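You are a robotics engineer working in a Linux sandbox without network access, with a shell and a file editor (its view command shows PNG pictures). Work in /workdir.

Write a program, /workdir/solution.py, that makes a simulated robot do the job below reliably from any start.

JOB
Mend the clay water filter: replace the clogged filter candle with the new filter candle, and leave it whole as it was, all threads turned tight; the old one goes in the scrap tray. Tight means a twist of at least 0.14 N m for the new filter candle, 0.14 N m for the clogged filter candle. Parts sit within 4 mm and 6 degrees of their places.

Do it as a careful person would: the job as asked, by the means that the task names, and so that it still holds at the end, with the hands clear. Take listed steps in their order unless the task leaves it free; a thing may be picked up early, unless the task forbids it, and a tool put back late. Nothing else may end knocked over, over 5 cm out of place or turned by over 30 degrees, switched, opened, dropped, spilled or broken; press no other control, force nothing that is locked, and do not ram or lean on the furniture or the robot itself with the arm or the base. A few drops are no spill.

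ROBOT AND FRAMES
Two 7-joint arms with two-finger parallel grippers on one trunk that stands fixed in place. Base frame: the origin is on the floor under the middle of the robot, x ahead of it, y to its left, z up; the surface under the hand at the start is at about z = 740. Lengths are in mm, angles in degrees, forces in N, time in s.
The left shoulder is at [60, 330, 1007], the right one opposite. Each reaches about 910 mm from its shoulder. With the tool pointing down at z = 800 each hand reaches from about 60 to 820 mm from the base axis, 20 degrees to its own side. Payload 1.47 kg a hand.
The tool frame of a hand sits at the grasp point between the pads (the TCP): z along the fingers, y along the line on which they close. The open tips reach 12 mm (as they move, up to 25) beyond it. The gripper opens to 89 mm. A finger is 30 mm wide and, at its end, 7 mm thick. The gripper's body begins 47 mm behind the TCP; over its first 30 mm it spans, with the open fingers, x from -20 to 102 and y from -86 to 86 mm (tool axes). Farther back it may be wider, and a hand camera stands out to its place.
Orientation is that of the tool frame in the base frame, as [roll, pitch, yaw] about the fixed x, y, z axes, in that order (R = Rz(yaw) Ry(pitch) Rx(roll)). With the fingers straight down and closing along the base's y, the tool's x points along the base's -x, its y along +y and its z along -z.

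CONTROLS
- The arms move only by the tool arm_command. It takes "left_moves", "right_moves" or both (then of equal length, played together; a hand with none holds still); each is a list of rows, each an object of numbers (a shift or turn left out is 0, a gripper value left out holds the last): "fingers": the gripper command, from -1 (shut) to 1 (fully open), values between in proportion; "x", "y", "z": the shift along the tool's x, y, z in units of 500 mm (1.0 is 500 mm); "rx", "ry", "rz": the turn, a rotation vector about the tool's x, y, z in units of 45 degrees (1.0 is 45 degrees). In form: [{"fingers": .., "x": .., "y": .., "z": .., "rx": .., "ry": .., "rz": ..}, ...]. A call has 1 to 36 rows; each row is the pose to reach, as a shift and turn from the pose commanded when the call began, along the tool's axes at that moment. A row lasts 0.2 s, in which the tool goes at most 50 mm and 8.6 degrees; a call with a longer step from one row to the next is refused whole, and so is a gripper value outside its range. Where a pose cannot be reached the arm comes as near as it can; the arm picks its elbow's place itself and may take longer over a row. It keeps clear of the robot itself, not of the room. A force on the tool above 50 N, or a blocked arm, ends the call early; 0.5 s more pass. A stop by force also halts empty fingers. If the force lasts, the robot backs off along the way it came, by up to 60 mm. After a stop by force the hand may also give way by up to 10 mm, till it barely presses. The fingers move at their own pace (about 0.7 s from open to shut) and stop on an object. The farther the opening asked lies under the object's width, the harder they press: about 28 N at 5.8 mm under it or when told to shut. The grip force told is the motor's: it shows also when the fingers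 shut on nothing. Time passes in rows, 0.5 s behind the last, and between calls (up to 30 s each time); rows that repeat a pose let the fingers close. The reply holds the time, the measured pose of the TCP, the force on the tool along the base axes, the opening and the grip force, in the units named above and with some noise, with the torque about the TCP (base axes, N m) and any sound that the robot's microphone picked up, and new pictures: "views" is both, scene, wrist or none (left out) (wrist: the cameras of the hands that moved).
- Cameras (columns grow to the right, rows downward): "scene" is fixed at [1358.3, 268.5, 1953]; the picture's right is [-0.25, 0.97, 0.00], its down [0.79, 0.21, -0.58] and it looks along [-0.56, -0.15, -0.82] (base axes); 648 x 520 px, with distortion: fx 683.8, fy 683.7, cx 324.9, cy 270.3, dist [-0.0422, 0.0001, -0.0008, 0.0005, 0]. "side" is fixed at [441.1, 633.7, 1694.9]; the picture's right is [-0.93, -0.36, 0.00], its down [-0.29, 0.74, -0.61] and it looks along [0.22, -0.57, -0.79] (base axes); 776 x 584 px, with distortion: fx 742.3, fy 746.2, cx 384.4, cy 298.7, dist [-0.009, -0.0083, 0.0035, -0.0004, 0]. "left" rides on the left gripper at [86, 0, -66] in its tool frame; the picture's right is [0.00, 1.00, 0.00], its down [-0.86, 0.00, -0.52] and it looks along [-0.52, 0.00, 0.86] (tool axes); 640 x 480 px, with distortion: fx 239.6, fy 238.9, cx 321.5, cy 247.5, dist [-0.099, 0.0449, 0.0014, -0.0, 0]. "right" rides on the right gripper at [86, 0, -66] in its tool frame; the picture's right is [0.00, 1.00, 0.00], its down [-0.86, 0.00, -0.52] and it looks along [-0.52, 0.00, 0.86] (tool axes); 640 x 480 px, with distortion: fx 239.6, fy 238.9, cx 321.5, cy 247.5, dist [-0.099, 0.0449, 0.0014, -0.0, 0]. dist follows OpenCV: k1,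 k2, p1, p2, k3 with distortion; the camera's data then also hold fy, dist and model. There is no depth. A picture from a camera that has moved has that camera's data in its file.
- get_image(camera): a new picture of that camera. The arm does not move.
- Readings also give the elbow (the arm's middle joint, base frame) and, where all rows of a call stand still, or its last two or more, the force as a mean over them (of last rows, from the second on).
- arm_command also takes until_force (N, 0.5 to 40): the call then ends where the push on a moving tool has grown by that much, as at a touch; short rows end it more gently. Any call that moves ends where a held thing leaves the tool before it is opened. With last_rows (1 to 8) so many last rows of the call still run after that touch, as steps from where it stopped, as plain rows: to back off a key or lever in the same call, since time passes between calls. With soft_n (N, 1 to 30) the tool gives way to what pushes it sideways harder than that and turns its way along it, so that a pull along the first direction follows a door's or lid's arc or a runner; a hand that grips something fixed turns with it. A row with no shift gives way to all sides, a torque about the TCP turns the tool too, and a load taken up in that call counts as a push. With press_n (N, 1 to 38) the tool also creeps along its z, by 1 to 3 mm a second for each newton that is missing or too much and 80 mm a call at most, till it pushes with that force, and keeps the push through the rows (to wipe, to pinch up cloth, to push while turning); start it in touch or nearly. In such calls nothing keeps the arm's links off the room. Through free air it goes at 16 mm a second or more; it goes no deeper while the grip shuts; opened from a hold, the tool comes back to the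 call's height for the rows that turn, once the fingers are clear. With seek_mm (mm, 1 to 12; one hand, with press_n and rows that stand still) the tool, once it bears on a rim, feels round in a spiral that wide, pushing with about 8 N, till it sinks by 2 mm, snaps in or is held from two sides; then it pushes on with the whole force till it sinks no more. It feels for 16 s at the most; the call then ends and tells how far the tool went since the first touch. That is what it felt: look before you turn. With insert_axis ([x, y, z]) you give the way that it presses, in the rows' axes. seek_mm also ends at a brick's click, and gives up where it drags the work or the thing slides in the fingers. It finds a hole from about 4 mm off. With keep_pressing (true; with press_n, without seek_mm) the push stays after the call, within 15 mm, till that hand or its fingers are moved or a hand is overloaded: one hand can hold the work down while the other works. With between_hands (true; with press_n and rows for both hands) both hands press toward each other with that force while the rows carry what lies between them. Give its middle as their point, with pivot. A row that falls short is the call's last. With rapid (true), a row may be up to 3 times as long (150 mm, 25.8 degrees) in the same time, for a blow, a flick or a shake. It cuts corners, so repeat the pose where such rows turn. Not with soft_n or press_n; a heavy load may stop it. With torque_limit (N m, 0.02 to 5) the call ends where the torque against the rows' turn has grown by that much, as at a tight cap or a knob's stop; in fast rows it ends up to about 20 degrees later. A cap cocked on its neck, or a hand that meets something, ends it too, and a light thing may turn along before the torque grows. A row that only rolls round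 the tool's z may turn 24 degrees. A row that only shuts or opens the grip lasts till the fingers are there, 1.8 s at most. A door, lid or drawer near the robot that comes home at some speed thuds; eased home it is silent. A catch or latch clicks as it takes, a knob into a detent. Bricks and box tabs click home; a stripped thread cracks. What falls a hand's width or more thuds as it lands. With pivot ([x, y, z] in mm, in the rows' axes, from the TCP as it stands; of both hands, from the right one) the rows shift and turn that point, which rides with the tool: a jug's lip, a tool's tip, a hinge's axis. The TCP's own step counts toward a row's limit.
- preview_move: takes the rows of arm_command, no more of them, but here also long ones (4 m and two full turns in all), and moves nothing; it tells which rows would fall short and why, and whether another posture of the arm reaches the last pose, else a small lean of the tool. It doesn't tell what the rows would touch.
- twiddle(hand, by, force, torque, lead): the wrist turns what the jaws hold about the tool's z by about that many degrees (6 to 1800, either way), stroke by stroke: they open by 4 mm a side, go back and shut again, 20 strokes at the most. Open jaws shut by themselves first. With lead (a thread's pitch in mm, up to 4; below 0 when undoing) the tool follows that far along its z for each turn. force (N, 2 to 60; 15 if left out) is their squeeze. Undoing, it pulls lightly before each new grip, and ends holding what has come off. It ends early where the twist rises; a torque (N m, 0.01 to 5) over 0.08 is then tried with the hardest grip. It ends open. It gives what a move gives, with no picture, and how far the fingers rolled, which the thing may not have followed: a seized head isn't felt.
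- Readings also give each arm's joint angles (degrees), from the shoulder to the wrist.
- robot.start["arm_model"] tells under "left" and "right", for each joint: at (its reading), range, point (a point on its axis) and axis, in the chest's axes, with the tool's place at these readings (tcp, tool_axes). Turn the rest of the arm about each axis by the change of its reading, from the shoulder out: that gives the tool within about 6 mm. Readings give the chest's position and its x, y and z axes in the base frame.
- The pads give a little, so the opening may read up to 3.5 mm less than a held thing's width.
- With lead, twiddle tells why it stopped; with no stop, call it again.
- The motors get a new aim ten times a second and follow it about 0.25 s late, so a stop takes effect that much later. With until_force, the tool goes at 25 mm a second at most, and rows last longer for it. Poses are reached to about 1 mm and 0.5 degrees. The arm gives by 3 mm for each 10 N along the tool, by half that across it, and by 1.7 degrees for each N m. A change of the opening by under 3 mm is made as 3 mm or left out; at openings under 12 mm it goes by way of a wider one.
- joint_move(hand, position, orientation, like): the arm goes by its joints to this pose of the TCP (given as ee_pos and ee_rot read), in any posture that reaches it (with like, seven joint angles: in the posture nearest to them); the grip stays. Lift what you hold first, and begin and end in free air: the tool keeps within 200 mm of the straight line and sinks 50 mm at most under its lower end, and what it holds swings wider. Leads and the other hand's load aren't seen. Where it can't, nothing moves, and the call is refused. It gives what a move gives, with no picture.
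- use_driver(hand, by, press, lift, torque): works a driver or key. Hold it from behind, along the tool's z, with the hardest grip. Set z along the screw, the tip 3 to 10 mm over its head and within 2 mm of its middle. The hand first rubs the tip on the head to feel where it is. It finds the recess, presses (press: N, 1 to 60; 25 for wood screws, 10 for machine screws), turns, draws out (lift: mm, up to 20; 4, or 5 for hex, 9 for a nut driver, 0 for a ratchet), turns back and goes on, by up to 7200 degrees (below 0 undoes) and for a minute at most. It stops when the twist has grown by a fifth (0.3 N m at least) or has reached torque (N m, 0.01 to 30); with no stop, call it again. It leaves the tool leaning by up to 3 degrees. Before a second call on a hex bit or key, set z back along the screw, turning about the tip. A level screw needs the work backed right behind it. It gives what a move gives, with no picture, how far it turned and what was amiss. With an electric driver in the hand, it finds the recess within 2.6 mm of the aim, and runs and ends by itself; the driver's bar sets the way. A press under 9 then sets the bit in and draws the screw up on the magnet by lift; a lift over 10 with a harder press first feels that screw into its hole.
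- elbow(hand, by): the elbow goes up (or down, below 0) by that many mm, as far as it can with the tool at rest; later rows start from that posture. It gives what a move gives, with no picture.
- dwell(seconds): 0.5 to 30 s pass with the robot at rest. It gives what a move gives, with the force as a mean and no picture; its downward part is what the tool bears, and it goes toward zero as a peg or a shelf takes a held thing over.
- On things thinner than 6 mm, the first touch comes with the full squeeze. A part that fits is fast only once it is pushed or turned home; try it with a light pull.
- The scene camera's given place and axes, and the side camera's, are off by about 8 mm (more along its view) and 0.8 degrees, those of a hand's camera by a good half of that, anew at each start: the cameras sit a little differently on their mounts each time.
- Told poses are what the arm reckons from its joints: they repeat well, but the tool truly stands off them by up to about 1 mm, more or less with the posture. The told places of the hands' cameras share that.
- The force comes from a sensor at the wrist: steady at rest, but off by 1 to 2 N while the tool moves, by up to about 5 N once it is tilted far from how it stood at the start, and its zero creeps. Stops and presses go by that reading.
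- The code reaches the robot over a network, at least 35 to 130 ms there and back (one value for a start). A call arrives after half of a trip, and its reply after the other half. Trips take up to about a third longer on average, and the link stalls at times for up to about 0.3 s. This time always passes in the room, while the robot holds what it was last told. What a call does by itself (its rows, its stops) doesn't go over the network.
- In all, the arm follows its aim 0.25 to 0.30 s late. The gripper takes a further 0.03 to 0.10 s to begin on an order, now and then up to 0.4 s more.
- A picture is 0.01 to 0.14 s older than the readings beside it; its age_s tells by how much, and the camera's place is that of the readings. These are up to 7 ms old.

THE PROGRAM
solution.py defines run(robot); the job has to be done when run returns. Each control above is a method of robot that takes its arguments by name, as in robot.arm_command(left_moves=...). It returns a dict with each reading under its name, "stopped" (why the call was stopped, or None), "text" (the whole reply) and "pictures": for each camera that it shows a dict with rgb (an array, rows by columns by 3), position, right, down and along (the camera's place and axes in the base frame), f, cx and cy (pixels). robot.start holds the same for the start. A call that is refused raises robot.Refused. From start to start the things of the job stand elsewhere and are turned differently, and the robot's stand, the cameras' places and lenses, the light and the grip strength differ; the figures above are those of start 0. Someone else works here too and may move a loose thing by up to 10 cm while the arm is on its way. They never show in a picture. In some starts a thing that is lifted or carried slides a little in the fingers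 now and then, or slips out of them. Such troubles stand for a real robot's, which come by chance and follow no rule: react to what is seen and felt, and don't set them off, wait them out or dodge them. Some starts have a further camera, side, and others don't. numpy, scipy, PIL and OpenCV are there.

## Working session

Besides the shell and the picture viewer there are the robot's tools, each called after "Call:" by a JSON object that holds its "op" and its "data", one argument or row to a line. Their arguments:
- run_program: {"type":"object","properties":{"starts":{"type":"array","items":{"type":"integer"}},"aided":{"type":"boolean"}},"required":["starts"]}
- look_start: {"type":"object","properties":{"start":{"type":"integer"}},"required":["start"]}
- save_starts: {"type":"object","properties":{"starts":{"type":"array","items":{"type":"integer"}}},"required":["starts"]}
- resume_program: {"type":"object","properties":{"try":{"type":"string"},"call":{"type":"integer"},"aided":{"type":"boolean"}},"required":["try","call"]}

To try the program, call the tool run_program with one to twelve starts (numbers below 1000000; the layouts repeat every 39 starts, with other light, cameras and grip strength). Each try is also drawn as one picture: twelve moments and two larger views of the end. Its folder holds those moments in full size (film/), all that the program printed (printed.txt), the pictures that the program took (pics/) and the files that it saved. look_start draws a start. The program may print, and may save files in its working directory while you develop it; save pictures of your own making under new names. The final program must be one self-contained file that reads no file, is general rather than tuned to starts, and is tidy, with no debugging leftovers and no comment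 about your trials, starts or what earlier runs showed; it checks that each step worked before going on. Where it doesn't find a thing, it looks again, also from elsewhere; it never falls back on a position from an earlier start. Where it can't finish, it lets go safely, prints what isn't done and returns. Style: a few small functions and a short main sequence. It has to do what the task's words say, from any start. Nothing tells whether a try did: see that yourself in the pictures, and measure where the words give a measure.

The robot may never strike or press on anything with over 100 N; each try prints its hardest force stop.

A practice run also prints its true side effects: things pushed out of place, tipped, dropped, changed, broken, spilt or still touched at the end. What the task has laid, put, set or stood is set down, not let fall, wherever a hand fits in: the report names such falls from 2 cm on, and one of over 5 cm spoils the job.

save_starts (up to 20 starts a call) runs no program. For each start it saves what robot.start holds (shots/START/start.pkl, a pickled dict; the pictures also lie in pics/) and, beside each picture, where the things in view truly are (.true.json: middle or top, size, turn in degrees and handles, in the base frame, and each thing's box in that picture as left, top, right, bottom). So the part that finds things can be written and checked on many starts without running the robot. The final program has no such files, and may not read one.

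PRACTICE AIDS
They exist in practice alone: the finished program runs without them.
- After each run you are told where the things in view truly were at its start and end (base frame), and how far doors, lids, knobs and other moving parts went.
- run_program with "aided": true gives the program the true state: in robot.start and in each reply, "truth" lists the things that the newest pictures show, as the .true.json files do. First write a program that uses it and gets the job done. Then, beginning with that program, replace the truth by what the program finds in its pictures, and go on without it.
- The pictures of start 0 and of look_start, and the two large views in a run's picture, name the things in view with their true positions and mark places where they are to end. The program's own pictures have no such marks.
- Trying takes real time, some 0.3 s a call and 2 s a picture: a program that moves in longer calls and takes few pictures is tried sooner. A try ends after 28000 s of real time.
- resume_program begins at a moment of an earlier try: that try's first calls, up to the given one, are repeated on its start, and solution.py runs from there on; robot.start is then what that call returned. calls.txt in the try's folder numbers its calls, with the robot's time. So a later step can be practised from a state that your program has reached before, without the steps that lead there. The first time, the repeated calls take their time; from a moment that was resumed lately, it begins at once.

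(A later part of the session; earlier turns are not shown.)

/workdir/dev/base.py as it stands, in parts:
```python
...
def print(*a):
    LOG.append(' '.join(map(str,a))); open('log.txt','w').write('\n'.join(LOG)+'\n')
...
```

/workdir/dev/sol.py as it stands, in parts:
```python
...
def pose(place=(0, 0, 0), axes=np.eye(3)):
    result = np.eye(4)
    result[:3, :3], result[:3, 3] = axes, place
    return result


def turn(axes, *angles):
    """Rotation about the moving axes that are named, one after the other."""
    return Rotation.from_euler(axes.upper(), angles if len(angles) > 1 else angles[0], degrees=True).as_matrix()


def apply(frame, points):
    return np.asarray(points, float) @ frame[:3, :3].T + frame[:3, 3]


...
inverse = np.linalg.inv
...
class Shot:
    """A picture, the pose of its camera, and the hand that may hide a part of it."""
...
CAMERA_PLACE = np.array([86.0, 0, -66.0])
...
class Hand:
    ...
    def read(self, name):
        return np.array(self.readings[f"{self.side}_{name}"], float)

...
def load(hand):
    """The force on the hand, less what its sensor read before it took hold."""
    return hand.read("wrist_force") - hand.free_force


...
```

```bash
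cd /workdir/dev; cat p3_job.py
```

```text
# ---------------------------------------------------------------- threads

def twist(hand, angle, pace, **options):
    """Roll the hand about its fingers' axis; above 0 screws in. Tells how far it went."""
    before = heading(hand.tool[:3, 0])
    angles = np.linspace(0, angle, int(abs(angle) / pace) + 2)[1:]
    joint = hand.read("joint angles")[6]
    hand.play([(0, 0, 0, 0, 0, a) for a in [*angles, angle]], **options)
    rough = hand.sign * (joint - hand.read("joint angles")[6])
    return rough + wrap(before - heading(hand.tool[:3, 0]) - rough)


def load(hand):
    """The force on the hand, less what its sensor read before it took hold."""
    return hand.read("wrist_force") - hand.free_force


def ease(hand, rise=0.0):
    """Give way to the sideways load, which would drag the jar along, and rise by so much."""
    step = hand.tool[:3, :3].T @ (*np.clip(0.15 * load(hand)[:2], -1.5, 1.5), rise)
    hand.play([(*step, 0, 0, 0)] * 2)


def thread_holds(hand):
    """Pull lightly on the held candle."""
    ease(hand, max(0.3 * load(hand)[2], 0) + 1)
    for _ in range(4):
        if load(hand)[2] < -4:
            return True
        ease(hand, 1.2)
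    return load(hand)[2] < -4


def grip_anew(hand, angle):
    """Open, roll back by the angle, and shut on the candle again."""
    thing, hand.held = hand.held, None
    hand.set_gap(CANDLE_GAP)
    twist(hand, angle, 23)
    hand.free_force = hand.read("wrist_force")
    hand.shut_on(thing)
    ease(hand)


def unscrew(hand):
    for stroke in range(7):
        if not thread_holds(hand):
            return
        if stroke:
            grip_anew(hand, STROKE)
        loosened = 0 if stroke else twist(hand, -40, 5, press_n=8)
        twist(hand, -STROKE - loosened, 20, press_n=3)
    raise Setback("the candle does not come off its thread")


def tighten(hand):
    """Turn the engaged candle in until it is tight. Tells how far that was."""
    turned, left, snug = 0.0, 0.0, 0.0
    while turned < 1500 and snug < 60:
        if left < 10:
            grip_anew(hand, left - STROKE)
            left = STROKE
        bearing = hand.read("moment")[2] > 0.08
        step = twist(hand, 4, 2, press_n=8) if bearing else twist(hand, left, 10, press_n=5, torque_limit=0.08)
        turned, left, snug = turned + step, left - step, snug + step * bearing
        if hand.read("moment")[2] >= TIGHT:
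            return turned
    raise Setback("the candle does not get tight")


# ---------------------------------------------------------------- the job

class Job:
    def __init__(self, robot):
        self.jar = Thing("jar", jar_outline, (104, 104), 104, (0, 136), level_rests([0]))
        self.lid = Thing("lid", lid_outline, (104, 104), 104, (0, 70), level_rests([LID_SEAT, 0]), 35.5)
        self.sieve = Thing("sieve", sieve_outline, (90, 90), 90, (0, 35), level_rests([SIEVE_SEAT, 0]), 23.7)
        self.block = Thing("block", block_outline, (40, 40), 0, (0, BLOCK_TOP), level_rests([0], range(0, 90, 15)))
        self.tray = Thing("tray", tray_outline, (80, 60), 12, (0, 28), level_rests([0], range(0, 180, 15)))
        self.old, self.new = candle("clogged candle", old_candle_outline), candle("new candle", candle_outline)
        self.things = [self.jar, self.lid, self.sieve, self.block, self.tray, self.old, self.new]
        readings = dict(robot.start)
        self.left, self.right = (Hand(robot, side, readings, self.things) for side in ("left", "right"))
        self.bare = np.zeros(BENCH.shape[:2], bool)

    # -- looking

    def survey(self):
        """Find everything roughly, and map the bare wood of the bench."""
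        shots = [self.right.look(), self.left.look()]
        whole = Thing("filter", filter_outline, (104, 104), 104, (0, 198), level_rests([0]))
        for thing, hand in ((whole, self.right), (self.tray, self.left), (self.block, self.right), (self.new, self.right)):
            if not any(thing.spot(shot, hand.shoulder + (520, -150 * hand.sign, 0), (240, 330)) for shot in shots[::-hand.sign]):
                self.look_around(self.use(hand), thing)
        for thing, height in ((self.jar, 0), (self.old, CANDLE_SEAT), (self.sieve, SIEVE_SEAT), (self.lid, LID_SEAT)):
            thing.pose = pose((*whole.middle[:2], TABLE + height))
        for shot in shots:
            colours = np.stack([shot.plan(key, BENCH[:, 0, 0], BENCH[0, :, 1], TABLE) for key in ("r", "b", "light")], -1)
            colours -= np.nanmedian(colours[whole.distance(BENCH) < 220], axis=0)
            self.bare |= (abs(colours) < (0.06, 0.09, 0.6)).all(-1)

    def look_around(self, hand, thing):
        for reach, bearing in ((520, 15), (600, -20), (660, 30), (420, 45)):
            yaw = -hand.sign * bearing
            hand.travel(pose(hand.shoulder + turn("z", yaw) @ (reach, 0, 40), down(yaw, 25)))
            if thing.spot(hand.look(), hand.tool[:3, 3], (300, 330)):
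                return
        raise Setback(f"the {thing.name} is nowhere to be seen")

    def visit(self, hand, thing, viewpoint):
        """Look at the thing from the pose that viewpoint() gives, until it is seen to stay where it was."""
        for _ in range(4):
            before = thing.pose
            hand.travel(hand.clear_above(viewpoint(), hand.gap if hand.held else OPEN), None if hand.held else OPEN)
            if not thing.spot(hand.look()):
                self.look_around(hand, thing)
            elif max(length(apply(thing.pose, (0, 0, z)) - apply(before, (0, 0, z))) for z in thing.heights) < 25:
                return
        raise Setback(f"the {thing.name} does not stay in sight")

    def overlook(self, hand, thing):
        def viewpoint():
            yaw = hand.bearing(thing.middle)
            back = max(thing.half.max() - 95, -60)
            return pose(thing.middle + turn("z", yaw) @ (back, 0, 130), down(yaw))

        self.visit(hand, thing, viewpoint)

    # -- choosing

    def use(self, hand):
        """The hand, once the other one is out of its way."""
        other = self.right if hand is self.left else self.left
        if length(other.tool[:3, 3] - other.shoulder - (290, 0, 50)) > 30:
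            other.rest()
        return hand

    def handier(self, *things):
        return self.use(min((self.left, self.right), key=lambda hand: max(
            length((thing.middle - hand.shoulder)[:2]) for thing in things)))

    def free_places(self, hand, thing, radius):
        """Places beside the filter for a disc of this radius, best first, and what speaks against each."""
        bare = 10 * distance_transform_edt(np.pad(median_filter(self.bare, 5), 1))[1:-1, 1:-1] - 5
        room = np.min([bare] + [other.distance(BENCH + (0, 0, 10)) for other in self.things if other is not thing], axis=0)
        tool = pose((0, 0, 130), self.knob_grip(thing)[:3, :3] if thing in (self.lid, self.sieve) else down(0))
        cost = length((BENCH - self.jar.middle - (50, 250 * hand.sign, 0)) * (1, 0.5, 0))
        cost += np.maximum(radius + 28 - room, 0) ** 2 + np.maximum(hand.stretch(tool, BENCH) - REACH + 10, 0) ** 2
        best = np.argsort(cost, axis=None)[:1200]
        return BENCH.reshape(-1, 3)[best], cost.ravel()[best]

    def choose(self, hand, options, gap):
        """The cheapest of these (cost, tool pose, key) that is clear, and that the arm reaches."""
        rated = [(cost + abs(hand.stretch(tool) - 470) / 20 - min(room, 25), tool, key) for cost, tool, key in options
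                 if (room := hand.clearance([tool, tool @ pose((0, 0, -55))], gap)) > 3]
        for _, tool, key in sorted(rated, key=lambda option: option[0])[:12]:
            if hand.reaches(raised(tool, 25)):
                return key
        raise Setback(f"there is no room to put the {hand.held.name} down")

    # -- lid and sieve

    def knob_grip(self, part):
        """A grip on the knob, leaning no more than the reach over the jar asks."""
        yaw = self.left.bearing(self.jar.middle)
        over_jar = self.jar.pose[:3, 3] + (0, 0, part.rests[0][2, 3] + part.heights[1] + 45)
        tilt = next((t for t in range(0, 30, 2) if self.left.stretch(pose(over_jar, down(yaw, t))) < REACH - 15), 30)
        tips = (54 if part is self.lid else 9) + 15 * np.sin(np.radians(tilt))
        return part.pose @ pose((0, 0, tips), down(yaw, tilt)) @ pose((0, 0, -tip_reach(part.width)))

    def carry(self, part, goal):
        """Take the lid or the sieve by its knob, and set it down at the goal."""
        hand = self.left
        self.visit(hand, part, lambda: raised(self.knob_grip(part), 55))
        hand.take(part, self.knob_grip(part), OPEN)
        hand.move(raised(hand.tool, 25), 8)
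        self.set_down(hand, goal)
        self.visit(hand, part, lambda: raised(self.knob_grip(part), 55))

    def set_down(self, hand, goal):
        hand.travel(hand.clear_above(raised(goal, 25) @ inverse(hand.in_hand), hand.gap))
        hand.check_hold()
        hand.move(raised(goal, 20) @ inverse(hand.in_hand))
        if hand.touch_down(goal @ inverse(hand.in_hand)) > 12:
            raise Setback(f"the {hand.held.name} met something before it was down")
        hand.release()

    def parking(self, part):
        """Where to set the part down; the lid leaves room for the sieve."""
        places, costs = self.free_places(self.left, part, part.corner)
        if part is self.lid:
            others, further = self.free_places(self.left, self.sieve, self.sieve.corner)
            overlap = np.maximum(part.corner + self.sieve.corner + 28 - length(places[:, None] - others), 0)
            costs = costs + np.min(further + overlap ** 2, axis=1)
        return pose(places[np.argmin(costs)])

    def take_off(self, part):
        self.use(self.left)
        self.carry(part, self.parking(part))
        if part.pose[2, 3] > TABLE + 20:
            raise Setback(f"the {part.name} is not on the bench")

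    def put_back(self, part):
        self.overlook(self.use(self.left), self.jar)
        seat = pose(self.jar.pose[:3, 3]) @ part.rests[0]
        self.carry(part, seat)
        error = offset(seat, part.pose)
        if length(error[:3]) > 3 or length(error[3:5]) > 3:
            raise Setback(f"the {part.name} does not sit in its place")

    # -- candles

    def top_grip(self, hand, thing):
        """A grip from above, with the wrist at the start of an unscrewing stroke if the candle is in the jar."""
        swing = -STROKE / 2 if self.jar.distance(thing.middle) < 0 else 0
        spin = hand.bearing(thing.middle) + swing - heading(thing.pose[:3, 0])
        return thing.pose @ pose((0, 0, 72), down(spin))

    def side_grip(self, hand, thing):
        """The best grip on a lying candle. With the camera toward the candle's top, it can be stood up."""
        axis = thing.pose[:3, 2]
        frame = pose(thing.pose[:3, 3], turn("zy", heading(axis), -np.degrees(np.arcsin(axis[2]))))
        best, best_score = None, -np.inf
        for flip, along, pitch, roll, short in product((0, 180), (58, 50, 35), (20, 10, 0, -15), (0, 15, -15, 30, -30), (5, 10, 15)):
            if flip or (along > 40 and pitch >= 0):
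                grip = frame @ pose((along, 0, 0), turn("x", roll) @ down(flip, -pitch)) @ pose((0, 0, -short))
                room = min(hand.clearance([grip, grip @ pose((0, 0, -35))], gap, thing) for gap in (thing.width, CANDLE_GAP))
                score = 6 * min(room, 4) - flip / 12 - abs(pitch - 20 * (not flip)) / 5 - abs(roll) / 10 - short / 3 + along / 20
                if room > 0.5 and score > best_score and hand.stretch(raised(grip, 30)) < REACH:
                    best, best_score = grip, score
        if best is None:
            raise Setback(f"there is no room to grip the {thing.name}")
        return best

    def pick_candle(self, hand, thing):
        """Take a candle as it is: a standing one from above, unscrewing it if need be, a lying one across."""
        def standing():
            return thing.pose[2, 2] > 0.8

        def grip():
            return self.top_grip(hand, thing) if standing() else self.side_grip(hand, thing)

        self.visit(hand, thing, lambda: raised(grip(), 60))
        hand.take(thing, grip(), CANDLE_GAP)
        if standing() and self.jar.distance(thing.middle) < 0:
            unscrew(hand)
        hand.move(raised(hand.tool, 25), 8)

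    def lay_candle(self, hand, place, direction):
        """Lay the held candle down at the place, roughly along the direction, as level as the hand can get it."""
        def goal(yaw, slope):
            angle = slope if slant(hand) < 60 else 180 - slope
            lift = 27 * np.cos(np.radians(slope)) + 37 * np.sin(np.radians(slope))
            return holding(hand, yaw, angle, 37, place + (0, 0, lift))

        def across(yaw):
            return max(abs(wrap(2 * (yaw - direction))) / 2 - 40, 0)

        key = self.choose(hand, [(2 * slope + across(yaw), goal(yaw, slope), (yaw, slope))
                                 for yaw in range(0, 360, 15) for slope in (0, 10, 15, 20, 25)], CANDLE_GAP)
        hand.travel(hand.clear_above(raised(goal(*key), 25), hand.gap))
        hand.check_hold()
        hand.move(raised(goal(*key), 15))
        if hand.touch_down(goal(*key)) > 10:
            raise Setback(f"the {hand.held.name} met something before it was down")
        hand.release(CANDLE_GAP)

    def lay_aside(self, hand):
        place = self.free_places(hand, hand.held, 60)[0][0]
        self.lay_candle(hand, place, heading(place - self.jar.middle) + 90)

    def stand_in_block(self, hand):
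        def goal(yaw):
            return holding(hand, yaw, 90, -12, apply(self.block.pose, (0, 0, BLOCK_TOP - 12)))

        self.overlook(hand, self.block)
        hand.check_hold()
        yaw = self.choose(hand, [(0, goal(yaw), yaw) for yaw in range(0, 360, 10)], OPEN)
        hand.travel(raised(goal(yaw), 30))
        hand.check_hold()
        for hop in hops(2.2):
            hand.move(raised(hop @ goal(yaw), 16))
            if hand.touch_down(hop @ goal(yaw)) < 6:
                return hand.release()
            hand.move(raised(hand.tool, 4))
        raise Setback("the candle's stud does not find the hole in the block")

    def screw_in(self, hand):
        def goal():
            stud = self.jar.pose[:3, 3] + (0, 0, CANDLE_SEAT + THREAD - 12)
            return holding(hand, hand.bearing(stud) + STROKE / 2, 90, -12, stud)

        self.overlook(hand, self.jar)
        hand.check_hold()
        hand.travel(hand.clear_above(goal(), hand.gap))
        if hand.move(raised(goal(), 20), 10, until_force=6):
            raise Setback("something is in the way in the jar")
        hand.check_hold()
        for hop in hops(3.5)[:7]:
            hand.move(raised(hop @ goal(), 8))
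            hand.free_force = hand.read("wrist_force") + (0, 0, 1.7)
            hand.touch_down(hop @ goal())
            turned = twist(hand, STROKE, 15, press_n=5, torque_limit=0.15)
            if thread_holds(hand):
                return turned + tighten(hand)
            hand.move(raised(hand.tool, 5))
            twist(hand, -turned, 23)
        raise Setback("the candle's thread does not catch")

    def scrap_old(self):
        hand = self.handier(self.old)
        self.pick_candle(hand, self.old)
        self.overlook(hand, self.tray)
        self.lay_candle(hand, apply(self.tray.pose, (0, 0, 4)), heading(self.tray.pose[:3, 0]))
        self.overlook(hand, self.old)
        if self.tray.distance(self.old.middle - (0, 0, 12)) > 0:
            raise Setback("the clogged candle is not in the tray")

    def fit_new(self):
        for _ in range(5):
            hand = self.handier(self.new, self.jar) if self.new.pose[2, 2] > 0.8 else self.handier(self.new, self.block)
            self.overlook(hand, self.new)
            self.block.spot(hand.look())
            self.pick_candle(hand, self.new)
            if abs(slant(hand) - 90) < 30:
                break
            self.stand_in_block(hand) if slant(hand) < 60 else self.lay_aside(hand)
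        else:
            raise Setback("the new candle does not stay upright")
        turned = self.screw_in(hand)
        hand.release(CANDLE_GAP)
        if turned < 720:
            raise Setback("the new candle binds before it is home")

    def let_go(self):
        """Put down what the hands hold, open them, and lift them clear."""
        for hand in (self.left, self.right):
            if hand.held in (self.lid, self.sieve):
                self.set_down(hand, self.parking(hand.held))
            elif hand.held:
                self.lay_aside(hand)
            hand.set_gap(max(hand.gap, CANDLE_GAP))


def slant(hand):
    """The held candle's angle in the hand: 90 along the fingers, 0 across them with its top toward the camera."""
    return (heading(hand.in_hand[[0, 2], 2] * (1, -1)) + 90) % 360 - 90


def holding(hand, yaw, angle, along, place):
    """The tool pose that raises the held candle's axis to this angle, with a point along it at the place."""
    axes = down(yaw, angle - slant(hand))
    return pose(place - axes @ apply(hand.in_hand, (0, 0, along)), axes)


def hops(step):
    """Small shifts to feel round with: none, then two rings."""
    return [pose(point) for point in ((0, 0, 0), *arc(step, 0, count=6)[1:], *arc(2 * step, 0, count=12)[1:])]


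def attempt(job, step, *arguments):
    """Do a step, beginning it anew after a setback. Tells whether it was done."""
    for _ in range(4):
        try:
            step(*arguments)
            return True
        except Setback as setback:
            print(f"Setback: {setback}.")
        with suppress(Setback):
            job.let_go()
    return False


def run(robot):
    job = Job(robot)
    steps = [("find the things", job.survey),
             ("take off the lid", job.take_off, job.lid),
             ("take out the sieve", job.take_off, job.sieve),
             ("scrap the clogged candle", job.scrap_old),
             ("screw in the new candle", job.fit_new),
             ("put back the sieve", job.put_back, job.sieve),
             ("put back the lid", job.put_back, job.lid)]
    while steps and attempt(job, *steps[0][1:]):
        steps.pop(0)
    for hand in (job.left, job.right):
        attempt(job, hand.rest)
    print("Not done: " + ", ".join(step[0] for step in steps) + "." if steps else "The filter is mended.")
```

```bash
cd /workdir/dev; cat tail.py; cat ed.py; cat t7.py; cat geo.py; cat x1.py; ls ../runs
```

```text
# ================================================================ development logging
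import os, time, traceback
_LOG = open("log.txt", "w")
_S = {"truth": {}, "n": 0}
_NAMES = {"jar": "upper filter jar", "filter": "upper filter jar", "lid": "clay lid", "sieve": "filter sieve", "block": "candle block", "tray": "scrap tray",
          "clogged candle": "clogged filter candle", "new candle": "new filter candle"}
_f = lambda v: "[" + " ".join(f"{x:.1f}" for x in np.ravel(v)) + "]"
def _log(*a): print(*a, file=_LOG, flush=True)
def _truth(thing):
    t = _S["truth"].get(_NAMES[thing.name])
    return f"T{t['centre']} y{t['yaw']} t{t['tilt']}" if t else ""
class _Proxy:
    def __init__(s, robot): s._r = robot; s.start = robot.start; s.Refused = robot.Refused
    def __getattr__(s, name):
        def call(**kw):
            _S["n"] += 1
            try: r = getattr(s._r, name)(**kw)
            except s.Refused as e: _log("REFUSED", name, e); raise
            tr = r.get("truth")
            if tr is not None and name == "get_image": _S["truth"] = {t["name"]: t for t in (tr["things"] if isinstance(tr, dict) else tr)}
            k = "left" if "left_moves" in kw or kw.get("camera") == "left" else "right"
            if name == "preview_move": _log(f"#{_S['n']} preview", r["text"][:150].replace("\n", " ")); return r
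            if name == "get_image": _log(f"#{_S['n']} image {k}", "" if k + "_ee_pos" in r else "no readings"); return r
            opt = {a: b for a, b in kw.items() if not a.endswith("_moves")}
            extra = [l[:140] for l in r["text"].split("\n") if not l.startswith(("left_", "right_", "time_s", "chest")) and "joints allow" not in l and l != r["stopped"]]
            _log(f"#{_S['n']} [{r['time_s']:.0f}] {k[0]} n{len(kw.get(k + '_moves', []))} {opt or ''} p{_f(r[k + '_ee_pos'])} r{_f(r[k + '_ee_rot'])} F{_f(r[k + '_wrist_force'])} Mz{r[k + '_moment'][2]} g{r[k + '_finger_gap']}"
                 f" q7 {r[k + '_joint angles'][6]:.0f} el{np.round(r[k + '_elbow']).astype(int).tolist()}", (r["stopped"] or "")[:110], extra or "")
            return r
        return call
_fit = fit
def fit(*a, **k):
    r = _fit(*a, **k); _S.setdefault("shares", []).append(round(float(r[1]), 2)); return r
_spot = Thing.spot
def _spot2(self, *a, **k):
    _S["shares"] = []; ok = _spot(self, *a, **k)
    _log("   spot", self.name, ok, _S["shares"], "" if self.pose is None else f"{_f(self.middle)} ax{np.round(self.pose[:3, 2], 3).tolist()} yaw {heading(self.pose[:3, 0]):.1f}", _truth(self)); return ok
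Thing.spot = _spot2
_hold = Hand.check_hold
def _hold2(self, *a, **k):
    _S["shares"] = []; b = self.in_hand; r = _hold(self, *a, **k)
    _log("   hold", self.held.name, _S["shares"], "change", _f(offset(np.eye(4), self.in_hand @ inverse(b))), _f(self.held.middle), f"tilt {np.degrees(np.arccos(self.held.pose[2, 2])):.1f}", _truth(self.held)); return r
Hand.check_hold = _hold2
def _wrap(cls, name):
    f = getattr(cls, name) if cls else globals()[name]
    def g(*a, **k):
        _log(">", name, *[x.name for x in a if isinstance(x, Thing)])
        try: r = f(*a, **k)
        except Setback as e: _log("! SETBACK", name, e); raise
        if isinstance(r, (float, bool, np.bool_, tuple, int)): _log("<", name, r)
        return r
    setattr(cls, name, g) if cls else globals().__setitem__(name, g)
for _n in "survey look_around take_off put_back scrap_old fit_new pick_candle lay_candle stand_in_block screw_in let_go choose".split(): _wrap(Job, _n)
for _n in "take touch_down".split(): _wrap(Hand, _n)
for _n in "unscrew tighten thread_holds".split(): _wrap(None, _n)
_run = run
def run(robot):
    try: _run(_Proxy(robot))
    except Exception: _log(traceback.format_exc()); print(traceback.format_exc()[-900:])
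def sub(f,*pairs):
    s=open('/workdir/dev/'+f).read()
    for a,b in pairs:
        assert s.count(a)==1,(a,s.count(a))
        s=s.replace(a,b)
    open('/workdir/dev/'+f,'w').write(s)
def between(f,a,b,new):
    s=open('/workdir/dev/'+f).read()
    assert s.count(a)==1,(a,s.count(a))
    i=s.index(a); j=s.index(b,i) if b else len(s)
    open('/workdir/dev/'+f,'w').write(s[:i]+new+s[j:])
from sol import *
from geo import load
import glob,pickle,re
np.set_printoptions(precision=2,suppress=True,linewidth=170)
for s in (0,1,2,5):
    d=pickle.load(open(f'/workdir/shots/{s}/start.pkl','rb'))
    T=pose(d['left_ee_pos'],turn('zyx',*d['left_ee_rot'][::-1])); told=inverse(T)@Shot(d['pictures']['left']).camera
    print('start',s,'told',told[:3,3],'pkl',offset(np.eye(4),camera_mount(d['pictures']['left'],T)@inverse(told)))
    fs=sorted(glob.glob(f'/workdir/runs/008_start{s}/pics/*_left.png'))
    for f in fs[:3]+[fs[12],fs[13],fs[-1]]:
        p=load(f); t=Shot(p).camera@inverse(told); m=camera_mount(p,t)
        print('  ',f[-12:],t[:3,3],'mount',m[:3,3],Rotation.from_matrix(m[:3,:3]@told[:3,:3].T).as_rotvec(degrees=True),p['age_s'])
import numpy as np, cv2, pickle, json, glob
def project(cam,P):
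    d=np.asarray(P,float)-cam['position']
    z=d@cam['along']; z=np.where(z>1,z,np.nan)
    x=d@cam['right']/z; y=d@cam['down']/z
    k1,k2,p1,p2,k3=cam.get('dist',[0]*5)
    r2=x*x+y*y; s=1+r2*(k1+r2*(k2+r2*k3))
    u=x*s+2*p1*x*y+p2*(r2+2*x*x); v=y*s+p1*(r2+2*y*y)+2*p2*x*y
    return np.stack([cam['cx']+cam['f']*u,cam['cy']+cam.get('fy',cam['f'])*v],-1)
def ortho(cam,z,x0,x1,y0,y1,step):
    X,Y=np.meshgrid(np.arange(x1,x0,-step),np.arange(y1,y0,-step),indexing='ij')
    uv=np.nan_to_num(project(cam,np.stack([X,Y,np.full(X.shape,z)],-1)),nan=-1).astype(np.float32)
    return cv2.remap(cam['rgb'],uv[...,0],uv[...,1],cv2.INTER_LINEAR)
def load(png):
    c=json.load(open(png[:-4]+'.json'))
    for k in('position','right','down','along','dist'): c[k]=np.array(c[k],float)
    c['rgb']=cv2.imread(png)[...,::-1].copy()
    return c
def truth(s):
    th={}
    for f in glob.glob(f'/workdir/shots/{s}/pics/*.true.json'):
        for t in json.load(open(f))['things']: th[t['name']]=t
    return th


def run(robot):
    job = Job(_Proxy(robot)); job.survey(); h = job.use(job.left)
    for part in (job.lid, job.sieve):
        job.visit(h, part, lambda: raised(job.knob_grip(part), 55))
        top = part.pose[:3, 3] + (0, 0, part.heights[1])
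        for tilt in (0, 18):
            g = pose(top, down(-34, tilt)) @ pose((0, 0, -23))
            h.set_gap(part.width + 7); h.move(raised(g, 5)); h.move(raised(g, 5))
            h.move(raised(g, -36), 2, until_force=3); h.play([np.zeros(6)] * 3); h.look()
            _log("   depth", top[2] - apply(h.tool, (0, 0, tip_reach(h.gap)))[2], top)
            h.move(raised(h.tool, 30))
        g = pose(top - (0, 0, 20 if part is job.lid else 28), down(-34, 0)) @ pose((0, 0, -tip_reach(part.width)))
        h.take(part, g, OPEN); h.check_hold()
        h.move(raised(h.tool, 25), 8); h.check_hold()
        for k in range(4):
            h.move(pose((0, 15 * (-1) ** k, 0)) @ h.tool); h.check_hold()
        job.set_down(h, job.parking(part))
        job.visit(h, part, lambda: raised(job.knob_grip(part), 55))
003_start0
004_start0
005_start0
006_start0
007_start0
008_start0
008_start1
008_start2
008_start5
```

```bash
cd /workdir/runs/008_start0; ls; ls pics | head -50; head -40 log.txt | cut -c1-220; cat pics/009_left.json | head -c 900; echo; head -20 calls.txt | cut -c1-200
```

```text
calls.txt
film
film.png
log.txt
pics
printed.txt
solution.py
000_left.json
000_left.png
000_right.json
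000_right.png
000_scene.json
000_scene.png
000_side.json
000_side.png
001_right.json
001_right.png
002_left.json
002_left.png
009_left.json
009_left.png
016_left.json
016_left.png
023_left.json
023_left.png
030_left.json
030_left.png
033_left.json
033_left.png
035_left.json
035_left.png
037_left.json
037_left.png
039_left.json
039_left.png
041_left.json
041_left.png
044_left.json
044_left.png
051_left.json
051_left.png
054_left.json
054_left.png
061_left.json
061_left.png
068_left.json
068_left.png
075_left.json
075_left.png
078_left.json
078_left.png
080_left.json
080_left.png
082_left.json
082_left.png
084_left.json
084_left.png
> survey
#1 image right no readings
#2 image left no readings
   spot filter True [0.78, 0.71, 0.76, 0.06] [625.8 -53.2 839.0] ax[-0.0, 0.0, 1.0] yaw 0.0 T[630.0, -50.0, 808.0] y-90.0 t0
   spot tray True [0.66, 0.44, 0.41, 0.56] [516.8 170.3 753.9] ax[0.0, 0.0, 1.0] yaw 89.8 T[515.0, 170.0, 754.0] y-90.0 t0
   spot block True [0.89, 0.32, 0.45, 0.45] [520.3 -240.7 749.0] ax[-0.0, 0.0, 1.0] yaw 0.1 T[520.0, -240.0, 749.0] y-90.0 t0
   spot new candle True [1.0, 0.76, 0.35, 0.35, 0.39, 0.46] [678.0 -211.4 766.1] ax[-0.695, -0.719, -0.025] yaw 46.0 T[676.0, -210.0, 766.0] y-133.0 t91
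#3 [7] r n22  p[357.3 -315.0 1060.9] r[179.8 -0.1 22.3] F[0.0 0.0 -0.1] Mz0.0 g88.7 q7 -6 el[-56, -416, 1267]  
#4 [9] r n5  p[350.4 -329.6 1057.4] r[-179.8 0.1 0.4] F[-0.3 0.0 0.0] Mz0.0 g88.7 q7 12 el[-68, -404, 1265]  
#5 [14] l n22  p[624.1 -51.3 1031.3] r[179.8 -5.9 -33.9] F[0.1 -0.1 -0.4] Mz0.01 g88.7 q7 -10 el[242, 164, 1174]  
#6 [16] l n2  p[623.8 -52.6 1003.5] r[-179.8 -5.9 -34.4] F[-0.2 0.4 -0.2] Mz-0.01 g88.7 q7 -12 el[229, 155, 1179]  
#7 image left no readings
   spot lid True [0.81] [632.8 -49.5 903.2] ax[0.001, -0.002, 1.0] yaw 0.0 T[630.0, -50.0, 903.0] y-90.0 t0
#8 [17] l n1  p[624.0 -52.5 1003.4] r[-179.8 -5.9 -34.4] F[-0.2 0.2 0.2] Mz0.01 g42.0 q7 -12 el[229, 155, 1179]  
#9 [18] l n3  p[627.8 -46.0 966.1] r[180.0 -0.3 -34.2] F[-0.1 0.1 0.2] Mz0.0 g42.0 q7 -11 el[257, 156, 1146]  
#10 [19] l n2  p[627.8 -45.8 966.2] r[-179.7 0.1 -33.6] F[-0.1 0.1 0.2] Mz0.01 g42.0 q7 -10 el[260, 156, 1143]  
#11 [24] l n22 {'until_force': 3} p[631.0 -49.6 934.7] r[179.9 0.1 -34.2] F[-0.2 0.4 0.8] Mz0.01 g42.4 q7 -11 el[258, 151, 1138] stopped in row 19 (left hand): the force on the tool changed by as much as was asked; the c
#12 [25] l n3  p[630.9 -48.7 934.8] r[179.9 0.1 -34.2] F[-0.4 0.1 0.2] Mz0.0 g42.4 q7 -12 el[257, 151, 1140]  
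#13 image left no readings
   depth 26.110396092234396 [632.7342114  -49.38530833 938.18805668]
#14 [26] l n3  p[628.5 -46.8 964.7] r[179.9 0.1 -34.2] F[0.1 0.5 0.0] Mz0.01 g42.0 q7 -10 el[262, 158, 1141]  
#15 [27] l n4  p[626.8 -44.8 965.2] r[179.9 -17.9 -34.0] F[0.0 0.0 0.2] Mz0.02 g42.0 q7 -17 el[178, 163, 1224]  
#16 [28] l n2  p[625.8 -46.3 965.2] r[179.9 -17.9 -34.0] F[0.2 -0.1 0.2] Mz0.02 g42.0 q7 -17 el[178, 163, 1223]  
#17 [32] l n22 {'until_force': 3} p[627.3 -45.3 938.2] r[179.9 -18.4 -34.0] F[-0.1 0.2 0.7] Mz0.02 g42.4 q7 -18 el[179, 159, 1220] stopped in row 16 (left hand): the force on the tool changed by as much as was asked; the
#18 [34] l n3  p[627.3 -45.3 938.2] r[-180.0 -18.5 -34.0] F[-0.1 0.2 0.4] Mz0.02 g42.4 q7 -18 el[179, 159, 1220]  
#19 image left no readings
   depth 21.536254285617588 [632.7342114  -49.38530833 938.18805668]
#20 [35] l n3  p[626.8 -45.2 967.7] r[-180.0 -18.5 -34.0] F[0.3 0.0 0.2] Mz0.01 g42.0 q7 -17 el[177, 166, 1226]  
> take lid
#21 [36] l n1  p[626.9 -45.1 967.8] r[-180.0 -18.5 -34.0] F[0.2 0.0 0.2] Mz0.02 g88.7 q7 -17 el[177, 166, 1226]  
#22 [38] l n6  p[624.6 -44.1 976.9] r[179.9 0.1 -33.8] F[0.2 0.0 0.1] Mz0.01 g88.7 q7 -10 el[260, 160, 1148]  
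#23 [40] l n8 {'until_force': 6} p[632.4 -49.1 941.6] r[179.9 0.1 -33.8] F[-0.3 0.2 0.2] Mz0.01 g88.7 q7 -10 el[263, 155, 1138]  
#24 [42] l n1  p[632.6 -49.2 942.0] r[179.9 0.0 -33.9] F[0.4 -1.1 2.1] Mz0.05 g35.5 q7 -10 el[262, 155, 1138]  
#25 image left no readings
   hold lid [0.59, 0.34, 0.41, 0.51] change [0.0 -0.2 -1.4 0.1 -0.4 0.0] [632.7 -49.1 904.5] tilt 0.5 T[631.0, -48.0, 903.0] y-90.0 t0
#26 [43] l n5  p[628.2 -46.4 966.4] r[-179.7 0.0 -33.9] F[-0.5 -0.1 -4.4] Mz0.0 g35.5 q7 -9 el[262, 159, 1143]  
#27 image left no readings
   hold lid [0.61, 0.62, 0.46, 0.44] change [-1.3 -0.1 0.1 0.0 0.9 -0.0] [627.9 -45.6 928.9] tilt 0.7 T[627.0, -45.0, 927.0] y-90.0 t0
#28 [45] l n2  p[627.7 -30.9 966.3] r[-179.8 0.1 -34.0] F[0.0 0.1 -4.6] Mz0.01 g35.5 q7 -12 el[251, 161, 1160]  
#29 image left no readings
{"position": [690.4, -97.1, 1078.6], "right": [-0.5652, -0.8249, -0.0034], "down": [-0.7473, 0.5102, 0.4259], "along": [-0.3496, 0.2432, -0.9048], "f": 239.6, "cx": 321.5, "cy": 247.5, "fy": 238.9, "dist": [-0.099, 0.0449, 0.0014, -0.0, 0], "model": "radial", "age_s": 0.023}
1 0.5 s get_image
2 0.6 s get_image
3 7.4 s arm_command
4 9.0 s arm_command
5 14.2 s arm_command
6 15.5 s arm_command
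7 15.6 s get_image
8 16.8 s arm_command
9 18.0 s arm_command
10 19.0 s arm_command
11 23.5 s arm_command
12 24.7 s arm_command
13 24.8 s get_image
14 26.0 s arm_command
15 27.4 s arm_command
16 28.4 s arm_command
17 32.4 s arm_command
18 33.6 s arm_command
19 33.7 s get_image
20 34.9 s arm_command
```

```bash
cd /workdir/dev; cat > t8.py <<'E'
from sol import *
from geo import load
import glob,pickle,re,sys
np.set_printoptions(precision=2,suppress=True,linewidth=170)
def pairs(run):
    """(tool from last reading, picture file, following lines)"""
    out=[]; last={}
    pics=sorted(f for f in glob.glob(run+'/pics/*.png') if not f.split('/')[-1].startswith('000'))
    k=0; L=open(run+'/log.txt').read().split('\n')
    for i,l in enumerate(L):
        m=re.match(r'#\d+ \[\d+\] (\w) .*?p\[(.*?)\] r\[(.*?)\].* g([\d.]+)',l)
        if m:
            p=np.array(m[2].split(),float); r=np.array(m[3].split(),float); last[m[1]]=pose(p,turn('zyx',*r[::-1])),float(m[4])
        m=re.match(r'#\d+ image (\w)',l)
        if m:
            if m[1] in last and k<len(pics): out.append((*last[m[1]],pics[k],L[i+1]))
            k+=1
    return out
if __name__=='__main__':
  for s in (0,2):
    d=pickle.load(open(f'/workdir/shots/{s}/start.pkl','rb'))
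    T=pose(d['left_ee_pos'],turn('zyx',*d['left_ee_rot'][::-1])); told=inverse(T)@Shot(d['pictures']['left']).camera
    print('start',s,told[:3,3], T[:3,3], 'base diff',Shot(d['pictures']['left']).camera[:3,3]-apply(T,CAMERA_PLACE))
    for T,g,f,nxt in pairs(f'/workdir/runs/008_start{s}'):
        c=Shot(load(f)).camera; m=inverse(T)@c
        print(f[-12:],T[:3,3],'m',m[:3,3],'base diff',c[:3,3]-apply(T,CAMERA_PLACE),Rotation.from_matrix(m[:3,:3]@told[:3,:3].T).as_rotvec(degrees=True))
E
python3 t8.py
```

```text
start 0 [ 84.9   0.2 -66.8] [ 429.7  171.7 1063.5] base diff [1.1 0.2 0.8]
009_left.png [ 623.8  -52.6 1003.5] m [ 87.39  -1.14 -66.47] base diff [1.74 0.19 0.61] [0.01 0.11 0.07]
016_left.png [630.9 -48.7 934.8] m [ 87.66  -0.78 -66.85] base diff [ 1.81 -0.29  0.85] [0.09 0.06 0.03]
023_left.png [627.3 -45.3 938.2] m [ 87.61  -0.97 -66.22] base diff [ 1.75 -0.01  0.72] [-0.02  0.04  0.05]
030_left.png [632.6 -49.2 942. ] m [ 87.78  -0.68 -67.  ] base diff [ 1.85 -0.43  1.  ] [0.08 0.13 0.01]
033_left.png [628.2 -46.4 966.4] m [ 87.61  -1.03 -66.7 ] base diff [ 1.91 -0.05  0.7 ] [0.02 0.07 0.05]
035_left.png [627.7 -30.9 966.3] m [ 87.6   -2.34 -66.65] base diff [2.64 1.05 0.65] [ 0.03  0.11 -0.06]
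037_left.png [628.  -45.6 966.3] m [ 87.61  -0.39 -66.85] base diff [ 1.55 -0.58  0.85] [0.04 0.11 0.08]
039_left.png [627.2 -31.4 966.1] m [ 87.61  -1.26 -66.75] base diff [2.04 0.15 0.75] [ 0.04  0.1  -0.01]
041_left.png [628.2 -45.7 966.2] m [ 87.39  -0.87 -66.65] base diff [ 1.64 -0.05  0.65] [ 0.04  0.14 -0.01]
044_left.png [750.  429.2 837.8] m [ 87.74  -0.78 -67.06] base diff [ 1.89 -0.32  1.05] [0.09 0.09 0.06]
051_left.png [747.8 430.7 874.8] m [ 87.5   -0.83 -66.58] base diff [ 1.65 -0.11  0.74] [0.07 0.12 0.07]
054_left.png [623.8 -51.9 949.2] m [ 87.4   -0.91 -66.64] base diff [ 1.65 -0.03  0.69] [0.   0.13 0.04]
061_left.png [633.8 -49.6 889.9] m [ 87.42  -0.49 -66.8 ] base diff [ 1.45 -0.38  0.8 ] [0.07 0.06 0.06]
068_left.png [627.3 -45.9 893.2] m [ 87.59  -0.92 -66.26] base diff [ 1.7  -0.03  0.74] [ 0.04  0.08 -0.  ]
075_left.png [633.8 -50.  892.5] m [ 87.33  -0.97 -66.81] base diff [1.64 0.07 0.8 ] [0.01 0.09 0.05]
078_left.png [634.2 -50.4 918.2] m [ 87.11  -0.75 -66.45] base diff [1.34 0.01 0.45] [0.04 0.05 0.04]
080_left.png [633.2 -35.5 917.6] m [ 87.55  -1.36 -66.51] base diff [2.04 0.27 0.5 ] [0.04 0.07 0.04]
082_left.png [634.  -49.8 916.9] m [ 87.55  -1.   -66.61] base diff [ 1.84 -0.03  0.6 ] [0.02 0.1  0.02]
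084_left.png [633.7 -35.1 917.3] m [ 87.46  -1.31 -66.81] base diff [1.94 0.27 0.8 ] [0.03 0.08 0.02]
086_left.png [633.5 -49.6 917. ] m [ 87.66  -0.83 -66.91] base diff [ 1.84 -0.23  0.9 ] [0.03 0.1  0.03]
089_left.png [711.  208.4 795.8] m [ 87.39  -1.12 -66.73] base diff [1.79 0.15 0.71] [0.03 0.09 0.03]
096_left.png [710.4 210.9 828.2] m [ 87.48  -0.86 -66.64] base diff [ 1.68 -0.1   0.69] [0.07 0.08 0.01]
start 2 [ 86.     1.05 -66.6 ] [ 372.3  121.9 1159.9] base diff [-0.    1.05  0.6 ]
009_left.png [621.  -54.1 998.5] m [ 86.51  -1.   -66.8 ] base diff [0.92 0.59 0.85] [0.14 0.02 0.06]
017_left.png [629.9 -46.  934. ] m [ 86.82  -1.24 -66.64] base diff [1.37 0.57 0.65] [ 0.11 -0.04 -0.03]
024_left.png [625.1 -42.1 938.7] m [ 86.98  -1.11 -66.6 ] base diff [1.24 0.5  0.87] [ 0.09  0.02 -0.04]
031_left.png [631.  -45.8 941.6] m [ 86.64  -1.22 -66.55] base diff [1.22 0.65 0.55] [ 0.15 -0.03 -0.06]
034_left.png [629.1 -44.7 966.2] m [ 86.64  -1.42 -66.8 ] base diff [1.32 0.82 0.8 ] [ 0.13  0.03 -0.07]
036_left.png [628.5 -29.9 966.3] m [ 86.64  -1.42 -66.6 ] base diff [1.32 0.82 0.6 ] [ 0.13  0.05 -0.04]
038_left.png [628.6 -44.4 965.8] m [ 86.56  -1.21 -66.7 ] base diff [1.14 0.7  0.7 ] [0.12 0.04 0.04]
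040_left.png [629.1 -29.4 966. ] m [ 86.22  -1.14 -66.7 ] base diff [0.82 0.82 0.7 ] [ 0.14  0.04 -0.09]
043_left.png [628.8 -44.2 966. ] m [ 86.5   -1.45 -66.8 ] base diff [1.22 0.92 0.8 ] [ 0.14  0.04 -0.05]
045_left.png [670.4 399.7 838.7] m [ 86.39  -1.25 -66.2 ] base diff [1.02 0.82 0.2 ] [ 0.12  0.05 -0.06]
053_left.png [668.1 400.5 876.3] m [ 86.78  -1.23 -66.53] base diff [1.29 0.61 0.61] [ 0.17 -0.03 -0.06]
055_left.png [623.6 -55.3 950.3] m [ 86.54  -1.27 -66.53] base diff [1.14 0.76 0.55] [ 0.16 -0.   -0.01]
063_left.png [631.7 -47.1 888.9] m [ 86.73  -1.4  -66.85] base diff [1.38 0.75 0.85] [ 0.12 -0.03 -0.02]
071_left.png [626.8 -43.3 892.4] m [ 86.58  -1.14 -66.69] base diff [0.91 0.75 0.83] [ 0.13  0.03 -0.06]
078_left.png [632.2 -47.4 891.6] m [ 86.69  -1.42 -66.46] base diff [1.36 0.79 0.45] [ 0.19 -0.02 -0.05]
080_left.png [632.  -46.7 916.4] m [ 86.68  -1.21 -66.61] base diff [1.25 0.62 0.6 ] [0.09 0.07 0.02]
082_left.png [631.8 -32.9 916. ] m [ 86.85  -1.28 -66.65] base diff [1.43 0.58 0.65] [ 0.12 -0.02 -0.07]
085_left.png [631.9 -47.2 916.2] m [ 86.74  -1.28 -66.71] base diff [1.33 0.65 0.7 ] [ 0.1   0.06 -0.08]
087_left.png [631.7 -32.3 915.8] m [ 86.68  -1.53 -66.65] base diff [1.43 0.88 0.65] [ 0.12 -0.05 -0.07]
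089_left.png [631.9 -47.4 915.9] m [ 86.76  -1.42 -66.51] base diff [1.43 0.75 0.5 ] [ 0.1   0.05 -0.07]
092_left.png [701.  190.7 797. ] m [ 86.39  -0.82 -66.6 ] base diff [0.78 0.46 0.6 ] [ 0.18 -0.02 -0.  ]
099_left.png [699.3 191.1 827.8] m [ 86.71  -1.15 -66.62] base diff [1.22 0.56 0.64] [ 0.18  0.07 -0.01]
```

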